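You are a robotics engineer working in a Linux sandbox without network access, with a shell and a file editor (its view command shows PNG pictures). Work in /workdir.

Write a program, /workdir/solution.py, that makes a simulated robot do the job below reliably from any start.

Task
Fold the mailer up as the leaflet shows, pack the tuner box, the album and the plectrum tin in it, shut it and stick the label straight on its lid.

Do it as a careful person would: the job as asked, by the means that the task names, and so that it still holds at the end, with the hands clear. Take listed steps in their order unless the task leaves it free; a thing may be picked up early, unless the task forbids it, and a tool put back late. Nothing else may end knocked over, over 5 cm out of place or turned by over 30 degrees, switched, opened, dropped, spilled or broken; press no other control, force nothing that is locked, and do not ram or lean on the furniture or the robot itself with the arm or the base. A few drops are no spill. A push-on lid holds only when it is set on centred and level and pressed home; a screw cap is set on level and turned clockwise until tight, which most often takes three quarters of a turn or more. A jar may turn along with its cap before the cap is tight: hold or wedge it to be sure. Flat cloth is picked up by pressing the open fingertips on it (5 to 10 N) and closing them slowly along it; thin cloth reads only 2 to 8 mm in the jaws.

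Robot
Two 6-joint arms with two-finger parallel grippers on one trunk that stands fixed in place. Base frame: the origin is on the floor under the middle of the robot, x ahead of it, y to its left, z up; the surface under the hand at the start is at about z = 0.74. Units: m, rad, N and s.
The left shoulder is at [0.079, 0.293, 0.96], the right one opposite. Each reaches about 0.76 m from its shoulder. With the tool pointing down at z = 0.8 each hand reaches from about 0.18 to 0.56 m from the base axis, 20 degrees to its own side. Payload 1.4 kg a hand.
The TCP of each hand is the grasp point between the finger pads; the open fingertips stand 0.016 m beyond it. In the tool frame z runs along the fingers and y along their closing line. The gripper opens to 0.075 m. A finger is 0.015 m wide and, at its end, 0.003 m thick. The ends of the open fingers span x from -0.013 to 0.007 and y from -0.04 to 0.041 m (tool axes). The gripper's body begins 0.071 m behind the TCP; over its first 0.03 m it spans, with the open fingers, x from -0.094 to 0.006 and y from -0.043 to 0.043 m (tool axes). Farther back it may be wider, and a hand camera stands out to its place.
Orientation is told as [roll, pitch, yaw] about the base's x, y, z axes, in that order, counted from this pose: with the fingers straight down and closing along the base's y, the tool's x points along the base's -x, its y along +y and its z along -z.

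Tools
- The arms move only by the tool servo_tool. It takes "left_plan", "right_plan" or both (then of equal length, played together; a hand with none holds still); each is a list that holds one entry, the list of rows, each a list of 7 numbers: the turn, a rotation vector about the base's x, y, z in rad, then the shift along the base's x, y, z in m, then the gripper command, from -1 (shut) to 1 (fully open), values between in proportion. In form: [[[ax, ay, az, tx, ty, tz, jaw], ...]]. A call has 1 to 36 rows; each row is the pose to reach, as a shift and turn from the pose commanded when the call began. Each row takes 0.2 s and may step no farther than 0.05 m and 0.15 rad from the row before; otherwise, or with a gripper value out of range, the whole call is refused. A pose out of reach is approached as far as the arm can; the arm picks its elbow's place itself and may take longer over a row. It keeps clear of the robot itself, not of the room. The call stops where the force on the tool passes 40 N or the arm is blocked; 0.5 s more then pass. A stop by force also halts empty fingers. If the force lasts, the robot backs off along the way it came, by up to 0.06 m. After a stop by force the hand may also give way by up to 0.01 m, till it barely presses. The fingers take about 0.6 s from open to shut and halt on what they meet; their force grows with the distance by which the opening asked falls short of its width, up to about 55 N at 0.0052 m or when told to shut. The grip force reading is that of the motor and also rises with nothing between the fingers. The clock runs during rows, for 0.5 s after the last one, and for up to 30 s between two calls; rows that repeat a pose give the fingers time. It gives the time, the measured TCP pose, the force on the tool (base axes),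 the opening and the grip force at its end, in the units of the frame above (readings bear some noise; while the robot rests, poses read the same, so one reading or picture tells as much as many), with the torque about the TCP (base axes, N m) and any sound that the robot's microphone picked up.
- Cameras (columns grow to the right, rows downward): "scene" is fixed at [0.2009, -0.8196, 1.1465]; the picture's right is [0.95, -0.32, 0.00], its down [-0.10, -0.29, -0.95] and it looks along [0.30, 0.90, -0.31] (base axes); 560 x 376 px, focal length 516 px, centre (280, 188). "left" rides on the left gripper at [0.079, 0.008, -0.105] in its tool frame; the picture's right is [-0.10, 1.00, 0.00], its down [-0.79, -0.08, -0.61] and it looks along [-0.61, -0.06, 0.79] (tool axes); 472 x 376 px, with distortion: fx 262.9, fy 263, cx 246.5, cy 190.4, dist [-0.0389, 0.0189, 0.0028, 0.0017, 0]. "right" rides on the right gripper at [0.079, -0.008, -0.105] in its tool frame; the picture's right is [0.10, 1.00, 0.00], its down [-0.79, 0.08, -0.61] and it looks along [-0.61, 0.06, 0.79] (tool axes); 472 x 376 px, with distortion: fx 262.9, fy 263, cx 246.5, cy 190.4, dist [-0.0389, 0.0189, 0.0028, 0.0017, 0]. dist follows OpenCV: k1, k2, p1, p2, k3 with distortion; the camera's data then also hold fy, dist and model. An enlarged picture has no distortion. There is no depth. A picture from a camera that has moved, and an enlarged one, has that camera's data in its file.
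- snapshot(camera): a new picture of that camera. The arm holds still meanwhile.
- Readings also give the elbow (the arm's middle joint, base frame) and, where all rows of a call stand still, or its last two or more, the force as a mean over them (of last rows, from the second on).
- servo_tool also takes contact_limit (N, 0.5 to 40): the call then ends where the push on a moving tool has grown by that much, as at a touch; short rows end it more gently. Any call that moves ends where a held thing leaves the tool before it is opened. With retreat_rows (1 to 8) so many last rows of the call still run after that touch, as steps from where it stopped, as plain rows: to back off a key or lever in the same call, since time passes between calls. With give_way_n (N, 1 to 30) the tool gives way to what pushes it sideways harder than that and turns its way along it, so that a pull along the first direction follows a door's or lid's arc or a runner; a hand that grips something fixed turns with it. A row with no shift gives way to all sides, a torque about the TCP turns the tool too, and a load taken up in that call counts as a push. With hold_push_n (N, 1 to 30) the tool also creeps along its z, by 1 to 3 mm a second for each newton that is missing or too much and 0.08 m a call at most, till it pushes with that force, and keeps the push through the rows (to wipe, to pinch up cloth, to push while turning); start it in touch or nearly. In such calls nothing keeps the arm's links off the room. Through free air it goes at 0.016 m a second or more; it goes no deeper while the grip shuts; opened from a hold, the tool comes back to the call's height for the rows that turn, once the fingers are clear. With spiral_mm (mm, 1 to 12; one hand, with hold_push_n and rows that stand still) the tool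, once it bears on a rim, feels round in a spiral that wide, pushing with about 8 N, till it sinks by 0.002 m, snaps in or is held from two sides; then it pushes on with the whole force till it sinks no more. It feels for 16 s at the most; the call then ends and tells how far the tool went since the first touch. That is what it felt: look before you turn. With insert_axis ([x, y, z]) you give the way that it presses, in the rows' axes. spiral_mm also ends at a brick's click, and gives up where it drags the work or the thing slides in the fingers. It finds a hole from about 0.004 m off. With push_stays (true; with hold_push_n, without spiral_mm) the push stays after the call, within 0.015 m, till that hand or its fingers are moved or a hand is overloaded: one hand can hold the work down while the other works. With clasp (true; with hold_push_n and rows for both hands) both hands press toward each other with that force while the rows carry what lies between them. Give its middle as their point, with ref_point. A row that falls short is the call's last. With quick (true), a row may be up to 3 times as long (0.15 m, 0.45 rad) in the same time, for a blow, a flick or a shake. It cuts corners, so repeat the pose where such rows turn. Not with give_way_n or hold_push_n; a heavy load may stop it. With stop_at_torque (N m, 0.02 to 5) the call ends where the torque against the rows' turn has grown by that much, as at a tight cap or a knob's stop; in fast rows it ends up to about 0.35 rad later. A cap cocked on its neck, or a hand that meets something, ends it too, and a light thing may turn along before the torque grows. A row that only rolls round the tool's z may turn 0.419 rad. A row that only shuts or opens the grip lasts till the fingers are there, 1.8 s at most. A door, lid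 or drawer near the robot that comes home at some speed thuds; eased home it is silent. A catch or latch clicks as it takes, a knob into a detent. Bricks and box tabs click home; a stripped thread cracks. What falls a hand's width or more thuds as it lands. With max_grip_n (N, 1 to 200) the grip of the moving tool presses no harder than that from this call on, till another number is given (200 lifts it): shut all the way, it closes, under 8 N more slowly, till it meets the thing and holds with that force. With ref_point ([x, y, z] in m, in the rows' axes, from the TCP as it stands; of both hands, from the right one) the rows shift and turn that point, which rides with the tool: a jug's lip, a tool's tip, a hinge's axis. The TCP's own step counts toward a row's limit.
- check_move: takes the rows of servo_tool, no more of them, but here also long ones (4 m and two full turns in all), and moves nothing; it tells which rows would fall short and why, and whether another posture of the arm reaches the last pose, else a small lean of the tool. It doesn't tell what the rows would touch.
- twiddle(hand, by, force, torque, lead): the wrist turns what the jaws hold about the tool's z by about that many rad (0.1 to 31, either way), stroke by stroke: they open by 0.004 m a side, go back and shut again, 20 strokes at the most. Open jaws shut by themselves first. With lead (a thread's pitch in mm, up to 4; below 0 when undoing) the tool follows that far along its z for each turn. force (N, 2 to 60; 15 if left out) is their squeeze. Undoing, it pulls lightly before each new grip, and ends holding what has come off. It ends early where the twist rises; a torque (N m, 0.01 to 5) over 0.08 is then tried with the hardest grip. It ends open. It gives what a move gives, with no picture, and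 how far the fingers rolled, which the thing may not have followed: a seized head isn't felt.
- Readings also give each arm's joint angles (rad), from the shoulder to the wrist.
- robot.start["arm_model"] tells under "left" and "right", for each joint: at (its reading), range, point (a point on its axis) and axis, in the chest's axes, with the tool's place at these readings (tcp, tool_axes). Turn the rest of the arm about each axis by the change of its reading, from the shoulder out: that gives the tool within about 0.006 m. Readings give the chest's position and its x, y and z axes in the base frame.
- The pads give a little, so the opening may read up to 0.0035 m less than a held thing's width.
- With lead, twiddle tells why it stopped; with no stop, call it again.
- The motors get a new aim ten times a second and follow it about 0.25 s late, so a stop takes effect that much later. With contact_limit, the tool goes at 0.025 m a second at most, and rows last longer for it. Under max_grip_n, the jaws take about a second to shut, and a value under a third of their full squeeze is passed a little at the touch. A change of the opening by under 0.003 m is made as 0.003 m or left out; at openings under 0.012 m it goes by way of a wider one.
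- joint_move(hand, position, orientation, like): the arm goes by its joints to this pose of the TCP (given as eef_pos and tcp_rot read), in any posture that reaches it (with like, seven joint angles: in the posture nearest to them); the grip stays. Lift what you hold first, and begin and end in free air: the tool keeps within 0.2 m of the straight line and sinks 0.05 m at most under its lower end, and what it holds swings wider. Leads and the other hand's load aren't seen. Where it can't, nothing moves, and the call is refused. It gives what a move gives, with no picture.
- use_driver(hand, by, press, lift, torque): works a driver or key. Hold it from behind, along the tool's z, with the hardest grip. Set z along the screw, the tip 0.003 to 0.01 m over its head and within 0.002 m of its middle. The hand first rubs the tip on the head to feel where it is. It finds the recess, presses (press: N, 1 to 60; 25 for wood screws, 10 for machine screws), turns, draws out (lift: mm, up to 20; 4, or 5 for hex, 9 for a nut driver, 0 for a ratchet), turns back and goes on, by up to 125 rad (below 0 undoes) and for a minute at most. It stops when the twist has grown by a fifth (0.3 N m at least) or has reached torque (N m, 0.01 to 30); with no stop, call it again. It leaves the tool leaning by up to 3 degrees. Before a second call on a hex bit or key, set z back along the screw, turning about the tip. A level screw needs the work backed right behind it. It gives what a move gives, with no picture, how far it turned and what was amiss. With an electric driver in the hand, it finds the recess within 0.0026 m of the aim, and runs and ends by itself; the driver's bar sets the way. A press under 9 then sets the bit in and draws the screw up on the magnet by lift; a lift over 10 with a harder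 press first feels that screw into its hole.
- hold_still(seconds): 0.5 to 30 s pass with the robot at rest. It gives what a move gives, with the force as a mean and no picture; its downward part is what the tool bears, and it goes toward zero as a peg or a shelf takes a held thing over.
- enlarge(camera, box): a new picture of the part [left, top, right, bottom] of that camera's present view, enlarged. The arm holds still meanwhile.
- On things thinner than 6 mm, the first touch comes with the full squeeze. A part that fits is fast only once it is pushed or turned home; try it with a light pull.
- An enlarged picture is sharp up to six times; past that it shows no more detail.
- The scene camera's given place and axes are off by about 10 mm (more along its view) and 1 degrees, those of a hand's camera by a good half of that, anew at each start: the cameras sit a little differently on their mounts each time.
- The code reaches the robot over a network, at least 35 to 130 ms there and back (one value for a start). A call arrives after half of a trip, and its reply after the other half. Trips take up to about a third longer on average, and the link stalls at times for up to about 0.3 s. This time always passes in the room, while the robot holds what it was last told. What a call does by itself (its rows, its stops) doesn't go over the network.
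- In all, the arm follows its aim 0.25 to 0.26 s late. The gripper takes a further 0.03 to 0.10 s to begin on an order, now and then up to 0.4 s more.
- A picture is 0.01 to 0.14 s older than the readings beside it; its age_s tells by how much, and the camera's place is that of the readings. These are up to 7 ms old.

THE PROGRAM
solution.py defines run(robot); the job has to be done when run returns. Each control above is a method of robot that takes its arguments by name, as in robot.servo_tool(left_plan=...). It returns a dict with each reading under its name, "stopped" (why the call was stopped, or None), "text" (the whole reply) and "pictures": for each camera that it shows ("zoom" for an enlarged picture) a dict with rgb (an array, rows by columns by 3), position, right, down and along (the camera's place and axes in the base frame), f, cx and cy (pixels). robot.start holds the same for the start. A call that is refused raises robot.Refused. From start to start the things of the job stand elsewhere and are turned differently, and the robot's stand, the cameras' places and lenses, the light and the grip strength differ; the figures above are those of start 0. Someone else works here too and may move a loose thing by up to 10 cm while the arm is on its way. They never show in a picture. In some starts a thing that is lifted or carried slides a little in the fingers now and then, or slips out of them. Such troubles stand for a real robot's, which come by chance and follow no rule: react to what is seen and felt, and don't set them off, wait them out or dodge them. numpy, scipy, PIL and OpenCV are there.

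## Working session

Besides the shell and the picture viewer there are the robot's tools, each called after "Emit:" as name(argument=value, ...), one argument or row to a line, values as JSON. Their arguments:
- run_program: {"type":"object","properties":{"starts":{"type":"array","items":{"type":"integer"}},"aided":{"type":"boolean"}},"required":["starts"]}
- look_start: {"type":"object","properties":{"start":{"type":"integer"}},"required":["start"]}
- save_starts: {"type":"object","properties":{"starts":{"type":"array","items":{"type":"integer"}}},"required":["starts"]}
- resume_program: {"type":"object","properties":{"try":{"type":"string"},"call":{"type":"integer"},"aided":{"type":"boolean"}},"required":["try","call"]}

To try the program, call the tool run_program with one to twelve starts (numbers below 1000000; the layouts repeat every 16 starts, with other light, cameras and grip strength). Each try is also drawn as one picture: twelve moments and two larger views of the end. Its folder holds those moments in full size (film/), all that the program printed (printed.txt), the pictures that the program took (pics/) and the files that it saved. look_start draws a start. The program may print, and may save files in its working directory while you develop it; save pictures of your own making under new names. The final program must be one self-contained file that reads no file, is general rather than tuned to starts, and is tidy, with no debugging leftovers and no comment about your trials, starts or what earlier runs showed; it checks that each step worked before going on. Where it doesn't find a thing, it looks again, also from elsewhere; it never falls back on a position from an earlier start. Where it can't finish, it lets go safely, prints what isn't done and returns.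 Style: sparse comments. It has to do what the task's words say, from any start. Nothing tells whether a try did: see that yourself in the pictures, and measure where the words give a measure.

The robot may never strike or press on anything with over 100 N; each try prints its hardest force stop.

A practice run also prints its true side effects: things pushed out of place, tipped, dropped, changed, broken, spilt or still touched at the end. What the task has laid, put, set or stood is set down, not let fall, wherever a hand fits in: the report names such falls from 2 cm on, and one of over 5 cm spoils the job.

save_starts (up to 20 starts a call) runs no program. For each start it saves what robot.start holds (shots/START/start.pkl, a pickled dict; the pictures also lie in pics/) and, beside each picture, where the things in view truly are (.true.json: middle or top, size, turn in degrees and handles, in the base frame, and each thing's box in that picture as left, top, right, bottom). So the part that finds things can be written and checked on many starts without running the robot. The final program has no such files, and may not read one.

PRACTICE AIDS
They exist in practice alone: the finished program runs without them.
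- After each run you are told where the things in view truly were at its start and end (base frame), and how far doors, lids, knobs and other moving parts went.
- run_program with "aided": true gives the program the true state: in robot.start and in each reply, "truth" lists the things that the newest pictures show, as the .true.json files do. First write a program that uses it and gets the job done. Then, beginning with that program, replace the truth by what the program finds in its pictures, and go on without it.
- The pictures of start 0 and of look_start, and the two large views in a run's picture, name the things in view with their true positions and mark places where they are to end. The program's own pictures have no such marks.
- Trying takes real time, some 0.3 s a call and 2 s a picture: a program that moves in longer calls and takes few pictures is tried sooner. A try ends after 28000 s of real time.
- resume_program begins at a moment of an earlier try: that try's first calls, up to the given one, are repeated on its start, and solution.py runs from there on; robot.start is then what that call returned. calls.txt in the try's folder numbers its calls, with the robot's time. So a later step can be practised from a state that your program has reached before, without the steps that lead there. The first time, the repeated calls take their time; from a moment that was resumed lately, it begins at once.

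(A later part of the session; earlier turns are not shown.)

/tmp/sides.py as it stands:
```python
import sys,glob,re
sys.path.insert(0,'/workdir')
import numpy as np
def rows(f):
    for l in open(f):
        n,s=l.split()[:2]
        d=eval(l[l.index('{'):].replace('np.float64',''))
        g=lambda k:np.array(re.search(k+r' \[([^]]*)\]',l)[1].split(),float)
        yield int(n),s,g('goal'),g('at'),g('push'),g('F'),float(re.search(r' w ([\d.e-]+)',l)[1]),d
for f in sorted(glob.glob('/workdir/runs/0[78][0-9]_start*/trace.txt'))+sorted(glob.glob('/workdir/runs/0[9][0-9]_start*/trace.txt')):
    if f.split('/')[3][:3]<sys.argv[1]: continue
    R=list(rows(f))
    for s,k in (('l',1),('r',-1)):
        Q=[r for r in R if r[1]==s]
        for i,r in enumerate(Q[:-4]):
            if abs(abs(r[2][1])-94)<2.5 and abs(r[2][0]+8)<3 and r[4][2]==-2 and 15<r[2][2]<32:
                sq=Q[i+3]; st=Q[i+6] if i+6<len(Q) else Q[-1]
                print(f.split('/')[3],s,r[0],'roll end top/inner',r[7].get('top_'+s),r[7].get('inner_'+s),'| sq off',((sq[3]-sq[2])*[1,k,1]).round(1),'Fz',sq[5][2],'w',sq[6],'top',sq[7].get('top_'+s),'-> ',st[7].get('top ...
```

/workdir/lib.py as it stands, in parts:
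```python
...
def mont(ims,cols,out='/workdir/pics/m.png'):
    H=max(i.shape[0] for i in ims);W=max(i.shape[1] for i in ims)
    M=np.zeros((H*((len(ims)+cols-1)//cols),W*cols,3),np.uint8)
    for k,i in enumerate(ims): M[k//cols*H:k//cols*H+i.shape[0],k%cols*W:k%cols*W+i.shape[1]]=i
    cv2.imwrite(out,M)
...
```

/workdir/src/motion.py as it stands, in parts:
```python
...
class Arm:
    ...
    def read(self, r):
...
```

Emit:
resume_program(
  try="084_start39",
  call=352,
  aided=true,
)

```text
start 39: the program ran to its end; ended at 879 s after 56 calls; force stops 0; side effects: ml box front is still touched; ml box left side is still touched; ml box left inner is still touched; picture: runs/085_start39/film.png
truly, at the start (base frame, m): mailer middle [0.357, -0.152, 0.741], turned -107.0 degrees; tuner box middle [0.413, 0.193, 0.749], turned -82.0 degrees; mailer inside top [0.361, -0.154, 0.743], turned -107.0 degrees; album middle [0.608, 0.075, 0.748], turned 138.0 degrees; plectrum tin middle [0.297, 0.194, 0.748], turned 51.0 degrees; label middle [0.445, -0.439, 0.815], turned -88.0 degrees; mailer right outer wall middle [0.315, -0.286, 0.741], turned to 0.0 degrees (shut 90.0, open 0.0); mailer right wall top middle [0.305, -0.319, 0.741], turned to 0.0 degrees (shut 90.0, open 0.0); mailer right front ear middle [0.224, -0.253, 0.741], turned to -0.0 degrees (shut 90.0, open 0.0); mailer right inner wall middle [0.295, -0.352, 0.741], turned to 0.0 degrees (shut 90.0, open 0.0); mailer right back ear middle [0.409, -0.31, 0.741], turned to 0.0 degrees (shut 90.0, open 0.0); mailer front wall middle [0.263, -0.123, 0.741], turned to 0.0 degrees (shut 90.0, open 0.0); mailer back wall middle [0.451, -0.182, 0.741], turned to -0.0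 degrees (shut 90.0, open 0.0); mailer right lid wing middle [0.508, -0.326, 0.741], turned to 0.0 degrees (shut 90.0, open 0.0); label feeder middle [0.471, -0.438, 0.777], turned -88.0 degrees; mailer lid middle [0.543, -0.21, 0.741], turned to -0.0 degrees (shut 90.0, open 0.0)
truly, at the end (base frame, m): mailer middle [0.365, 0.025, 0.741], turned -87.0 degrees; tuner box middle [0.407, 0.402, 0.749], turned 17.0 degrees; album middle [0.52, 0.407, 0.748], turned -165.0 degrees; plectrum tin middle [0.29, 0.396, 0.748], turned -132.0 degrees; label middle [0.445, -0.439, 0.815], turned -88.0 degrees; mailer left front ear middle [0.324, 0.128, 0.771], turned to 89.6 degrees (shut 90.0, open 0.0); mailer left inner wall middle [0.36, 0.118, 0.777], turned to 86.9 degrees (shut 90.0, open 0.0); mailer left outer wall middle [0.359, 0.134, 0.773], turned to 88.7 degrees (shut 90.0, open 0.0); mailer left wall top middle [0.36, 0.131, 0.805], turned to 75.8 degrees (shut 90.0, open 0.0); mailer front wall middle [0.299, 0.021, 0.773], turned to 91.3 degrees (shut 90.0, open 0.0); mailer right front ear middle [0.334, -0.087, 0.771], turned to 80.8 degrees (shut 90.0, open 0.0); mailer left back ear middle [0.399, 0.132, 0.774], turned to 89.4 degrees (shut 90.0, open 0.0); mailer right back ear middle [0.409, -0.077, 0.774], turned to 91.8 degrees (shut 90.0, open 0.0); mailer right outer wall middle [0.372, -0.115, 0.742], turned to 0.8 degrees (shut 90.0, open 0.0); mailer back wall middle [0.434, 0.028, 0.773], turned to 85.3 degrees (shut 90.0, open 0.0); mailer left lid wing middle [0.436, 0.149, 0.871], turned to -1.7 degrees (shut 90.0, open 0.0)
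truly, parts that move: mailer right outer wall turns from 90 (shut) to 0 (open) degrees: 0 at the start, -0.1 to 3.4 on the way, 0.8 at the end; mailer right wall top turns from 90 (shut) to 0 (open) degrees: 0 at the start, 0 to 0.7 on the way, 0.4 at the end; mailer right front ear turns from 90 (shut) to 0 (open) degrees: -0 at the start, -21 to 151.8 on the way, 80.8 at the end; mailer right inner wall turns from 90 (shut) to 0 (open) degrees: 0 at the start, 0 to 0.5 on the way, 0.3 at the end; mailer right back ear turns from 90 (shut) to 0 (open) degrees: 0 at the start, -13.4 to 159.1 on the way, 91.8 at the end; mailer front wall turns from 90 (shut) to 0 (open) degrees: 0 at the start, 0 to 145.3 on the way, 91.3 at the end; mailer back wall turns from 90 (shut) to 0 (open) degrees: -0 at the start, -0 to 148 on the way, 85.3 at the end; mailer right lid wing turns from 90 (shut) to 0 (open) degrees: 0 at the start, 0 to 0.9 on the way, 0.8 at the end
```

```bash
cd /workdir; cat runs/085_start39/log.txt | cut -c1-220
```

```text
  look 367 3 share 0.81 moved [  0. -11.] 2.8 err [-0.3  0. ] 0.3 back 87/88.7(0.5) lid 2/1.1(0.4)
    sight 378 l 0.78 [-4.9 11.1 -4.9]
== saved under call 382 t 854.6
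383 3 l goal [-26.7 228.9  18.6] at [-26.9 227.1  19.5] rot [0.  0.3 0.1] F [ 2.2  2.8 -0.8] w 0.0 {'inner_l': 6.7, 'front': 91.6, 'fear_r': 80.8, 'top_l': 7.2, 'outer_l': 9.1, 'bear_r': 91.8, 'fear_l': 85.9, 'back': 85.
384 4 l goal [-24.9 215.6  48. ] at [-26.8 216.   48.3] rot [0.  0.1 0. ] F [ 2.1  2.5 -1.6] w 0.0 {'inner_l': 10.1, 'top_l': 11.1, 'outer_l': 18.4}
385 5 l goal [-20.3 192.9  76.3] at [-26.1 190.3  77. ] rot [-0.9  1.3  0.1] F [-1.   1.5 -0.4] w 0.0 {'inner_l': 11.0, 'outer_l': 34.9, 'fear_l': 87.9, 'bear_l': 88.6, 'wing_l': -1.8}
386 6 l goal [-19.7 164.9  96.4] at [-21.6 161.9  98.4] rot [-0.9  0.2 -0.2] F [-0.2  3.  -1.9] w 0.0 {'inner_l': 7.4, 'top_l': 8.2, 'outer_l': 55.1}
387 7 l goal [-15.1 140.3 104.6] at [-18.6 137.  106.5] rot [-1.3  0.5 -0.4] F [-0.1  1.6 -1.9] w 0.0125 {'inner_l': 6.3, 'top_l': 6.9, 'outer_l': 72.8, 'fear_l': 89.1}
388 8 l goal [-10.8 117.1 104.4] at [-13.5 112.7 105. ] rot [-1.1  0.4 -0.4] F [-2.5  2.3  1.1] w 0.0262 {'top_l': 5.9, 'outer_l': 89.1, 'bear_l': 89.5}
    389  {'inner_l': 5.3} ([0.365, 0.025, 0.742], -87.0, 0)
390 9 l goal [ -8.6 111.6  94.8] at [-13.2 111.7  89.4] rot [0.2 1.7 0. ] F [0.1 2.2 2.9] w 0.0391 {'inner_l': 10.4, 'top_l': 12.3, 'outer_l': 90.4, 'fear_l': 90.0}
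    391  {} ([0.365, 0.025, 0.742], -87.0, 0)
392 10 l goal [ -8.6 108.7  84.4] at [-12.3 109.   81.7] rot [0.2 1.2 0.2] F [-1.1  2.4  5.4] w 0.0461 {'inner_l': 12.4, 'top_l': 23.2}
    393  {} ([0.365, 0.025, 0.741], -87.0, 0)
394 11 l goal [ -8.6 107.2  73.8] at [-11.2 101.7  72.3] rot [-1.2  0.9 -0.6] F [0.2 1.  4.6] w 0.0492 {'top_l': 41.6, 'bear_l': 90.4}
    395  {} ([0.365, 0.025, 0.741], -87.0, 0)
396 12 l goal [ -8.7 104.5  64.7] at [-11.2  97.   65.2] rot [-1.7  1.  -0.7] F [1.  0.2 5.1] w 0.0492 {'top_l': 55.1}
    397  {} ([0.365, 0.025, 0.741], -87.0, 0)
398 13 l goal [ -8.7 101.2  59.4] at [-11.5  94.1  57.1] rot [-1.8  1.  -0.7] F [-3.   2.4  5.6] w 0.0415 {'top_l': 74.9, 'inner_l': 14.2, 'outer_l': 89.0, 'bear_l': 89.5}
399 14 l goal [-8.6 98.  55.1] at [-10.9  93.5  57.1] rot [-2.7  1.8 -0.4] F [-4.   6.6 16.3] w 0.0389 {'inner_l': 18.8}
    400  {} ([0.365, 0.025, 0.741], -87.0, 0)
401 15 l goal [-8.6 96.3 50.4] at [-11.4  94.9  45.3] rot [-0.5  1.2  0.2] F [-0.  -0.4  5.8] w 0.036 {'inner_l': 55.4}
402 16 l goal [-8.6 96.8 45.8] at [-12.7  94.2  39.9] rot [-0.7  1.6  0.2] F [-0.9  0.1  4.2] w 0.0331 {'inner_l': 66.1}
    403  {} ([0.365, 0.025, 0.741], -87.0, 0)
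404 17 l goal [-8.6 92.2 39.4] at [-16.6  93.2  30.4] rot [0.1 2.1 0.3] F [-1.3  1.3  3.2] w 0.0406 {'inner_l': 69.0, 'top_l': 76.2}
405 18 l goal [-8.6 87.8 31.4] at [-17.3  88.4  23.8] rot [ 0.1  2.4 -0.2] F [-1.2  0.1  2.7] w 0.0466 {'inner_l': 65.9, 'top_l': 77.2}
406 19 l goal [-8.6 90.4 26.1] at [-15.9  87.2  20.4] rot [-0.9  1.8 -0.3] F [-3.3  0.8  2.1] w 0.0389 {'inner_l': 70.8}
407 20 l goal [-8.5 94.6 20.5] at [-13.9  88.9  16.6] rot [-1.3  1.5 -0.1] F [-1.8  0.5  2.1] w 0.0322 {'inner_l': 77.9}
408 21 l goal [-8.5 98.1 17.8] at [-13.4  91.9  15.5] rot [-1.5  1.4 -0.2] F [-2.2  1.6  0.1] w 0.0252 {'inner_l': 86.9, 'top_l': 75.8}
```

```bash
cd /workdir && sed -i "s/'before',Q\[i-1\].*/'back',Q[i-1][7].get('back'),r[7].get('back'),'front',Q[i-1][7].get('front'),r[7].get('front'),'ears',Q[i-1][7].get('fear_'+s),Q[i-1][7].get('bear_'+s))/" /tmp/sides.py && python3 /tmp/sides.py 078 | grep " l " | grep -v None.*sq | sed 's/| sq off.*back/back/' | cut -c1-170; python3 - <<'E'
import pickle,cv2,numpy as np
exec(open('lib.py').read())
ims=[]
for n in (389,395,400,403):
    d=pickle.load(open('runs/085_start39/shot%04d.pkl'%n,'rb')); ims.append(cv2.resize(d['pic']['rgb'][:,:,::-1],(800,537)))
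mont(ims,2)
E
```

```text
078_start11 l 374 roll end top/inner 98.1 53.7 back 84.9 86.6 front 89.8 89.6 ears 81.7 None
078_start12 l 389 roll end top/inner 99.1 51.3 back 85.9 None front 89.1 89.0 ears 79.8 None
078_start3 l 337 roll end top/inner 98.1 53.7 back 83.3 87.3 front 90.6 90.4 ears 82.6 None
078_start5 l 375 roll end top/inner 98.3 54.2 back 83.6 86.4 front 90.9 91.1 ears 84.8 None
083_start17 l 372 roll end top/inner 98.0 55.1 back 81.9 86.0 front 89.7 89.6 ears 79.8 None
083_start20 l 515 roll end top/inner 79.8 73.8 back 80.9 83.5 front 89.6 89.5 ears 81.0 None
083_start22 l 387 roll end top/inner 98.1 55.1 back 83.0 86.1 front 89.7 89.7 ears 83.7 None
083_start23 l 386 roll end top/inner 98.4 57.5 back 83.6 86.4 front 90.6 90.6 ears 85.5 None
083_start24 l 367 roll end top/inner 98.1 57.0 back 83.1 86.1 front 90.2 90.1 ears 83.5 None
083_start25 l 375 roll end top/inner 66.5 9.5 back 83.3 None front 91.1 90.5 ears 82.3 None
083_start25 l 507 roll end top/inner 61.5 3.9 back 83.3 None front 90.3 90.3 ears 82.2 None
083_start25 l 578 roll end top/inner 61.5 4.0 back None 84.0 front 90.3 90.4 ears 82.3 88.2
083_start26 l 283 roll end top/inner 96.2 60.7 back 81.8 85.6 front 91.0 90.6 ears 81.4 None
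083_start29 l 493 roll end top/inner 98.3 54.7 back 82.2 86.0 front 89.8 89.4 ears 80.7 None
084_start33 l 362 roll end top/inner 98.8 53.7 back 84.5 86.6 front 89.7 89.5 ears 79.5 None
084_start36 l 597 roll end top/inner 98.1 54.2 back 86.2 87.9 front 90.6 90.5 ears 80.8 None
084_start38 l 391 roll end top/inner 98.4 59.1 back 85.0 None front 89.2 88.9 ears 84.2 None
084_start39 l 384 roll end top/inner 74.8 81.4 back 86.2 86.2 front 91.6 91.3 ears 86.0 None
084_start39 l 455 roll end top/inner 66.5 112.4 back 86.2 None front 90.4 90.6 ears 87.6 None
084_start39 l 502 roll end top/inner 65.3 115.6 back 85.5 None front 90.5 90.4 ears 86.0 None
084_start41 l 402 roll end top/inner 98.5 53.2 back 85.2 88.3 front 90.8 90.4 ears 82.1 None
084_start42 l 380 roll end top/inner 82.5 70.9 back 86.0 86.2 front 91.2 91.2 ears 81.3 None
084_start42 l 474 roll end top/inner 83.9 79.2 back 86.2 86.1 front 90.0 90.3 ears 85.6 None
084_start42 l 520 roll end top/inner 61.6 45.5 back 85.8 85.7 front 90.4 90.7 ears 80.9 None
084_start46 l 461 roll end top/inner 98.2 56.7 back 84.9 86.7 front 90.7 91.0 ears 89.0 None
084_start47 l 395 roll end top/inner 97.5 57.2 back 84.8 85.9 front 91.2 91.2 ears 83.1 None
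```

View /workdir/pics/m.png

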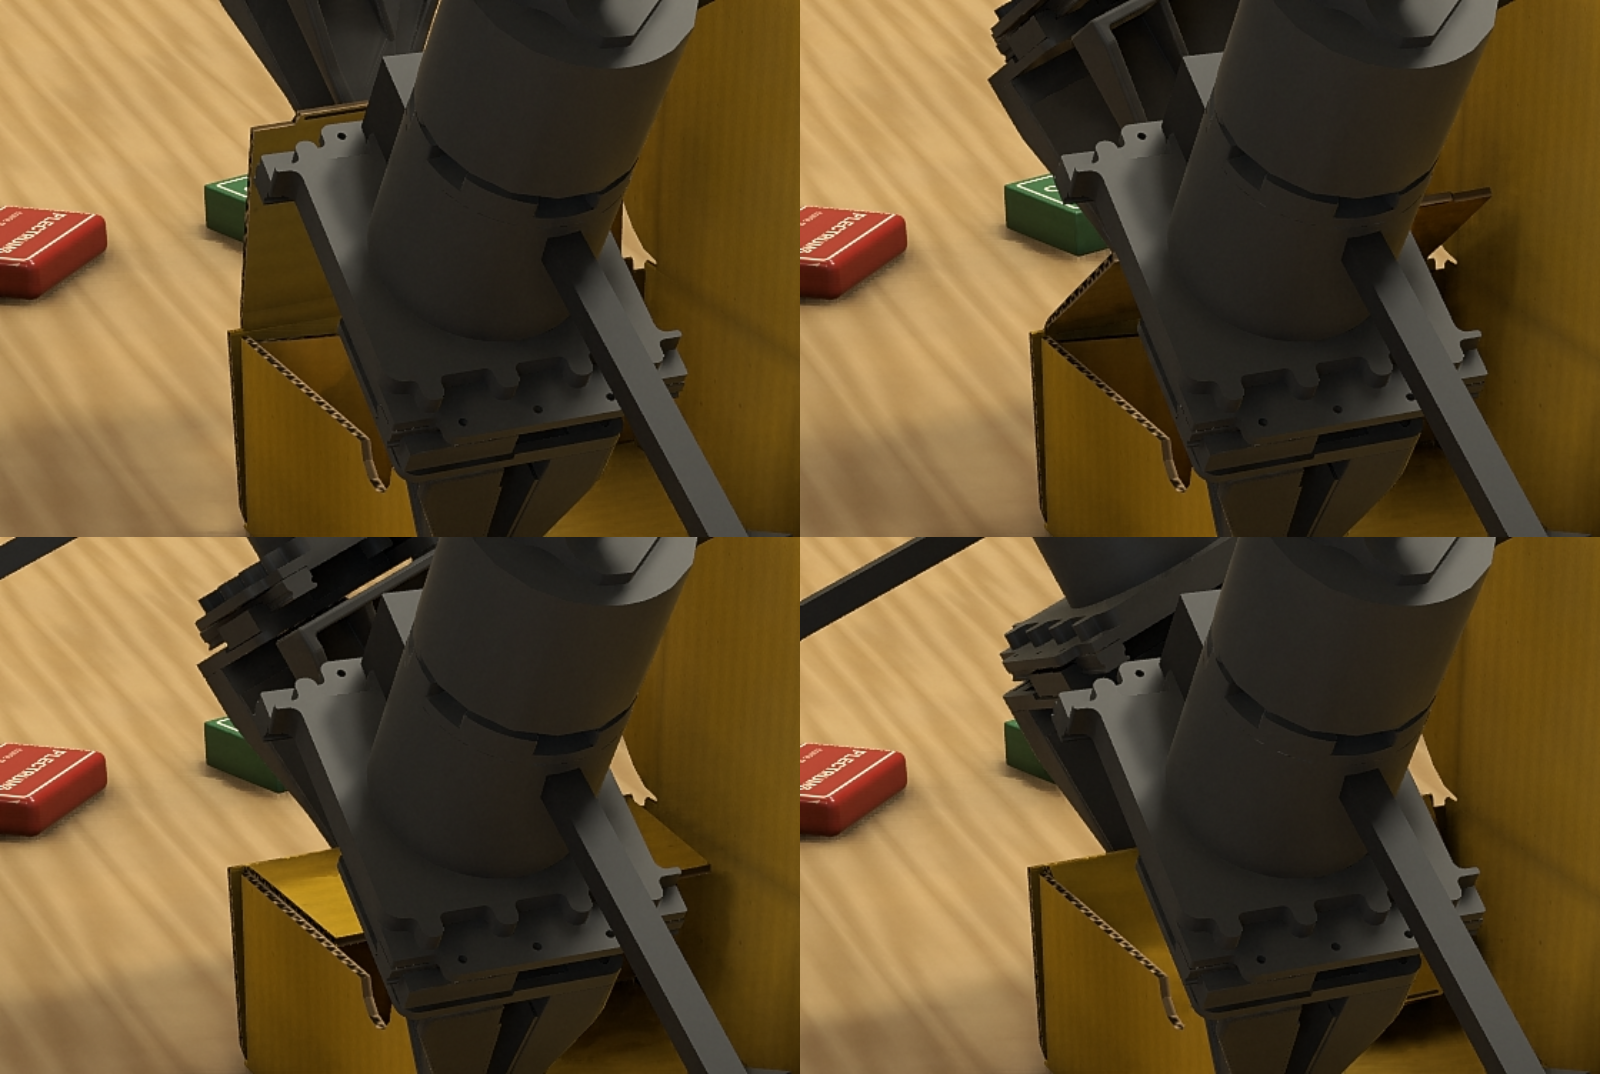

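```bash
cd /workdir; wc -l src/*.py; cat mk.sh
```

```text
    91 src/base.py
   195 src/dev.py
   115 src/fit.py
   271 src/folds.py
   141 src/hands.py
   396 src/job.py
   119 src/label.py
    13 src/main.py
   241 src/motion.py
   201 src/plan.py
   213 src/table.py
   185 src/things.py
   300 src/vision.py
   172 src/world.py
  2653 total
#!/bin/bash
# mk.sh exp.py [runs/NNN_startS/name.state]
cd /workdir; cat $(cat srcs) $1 > solution.py
if [ -n "$2" ]; then python3 -c "
import base64,zlib,pickle,sys
d=open('$2','rb').read(); print('STATE=',repr(base64.b64encode(zlib.compress(d)).decode())); print('resume at call',pickle.loads(d)['n'],file=sys.stderr)" >> solution.py; fi
python3 -m py_compile /workdir/solution.py
```

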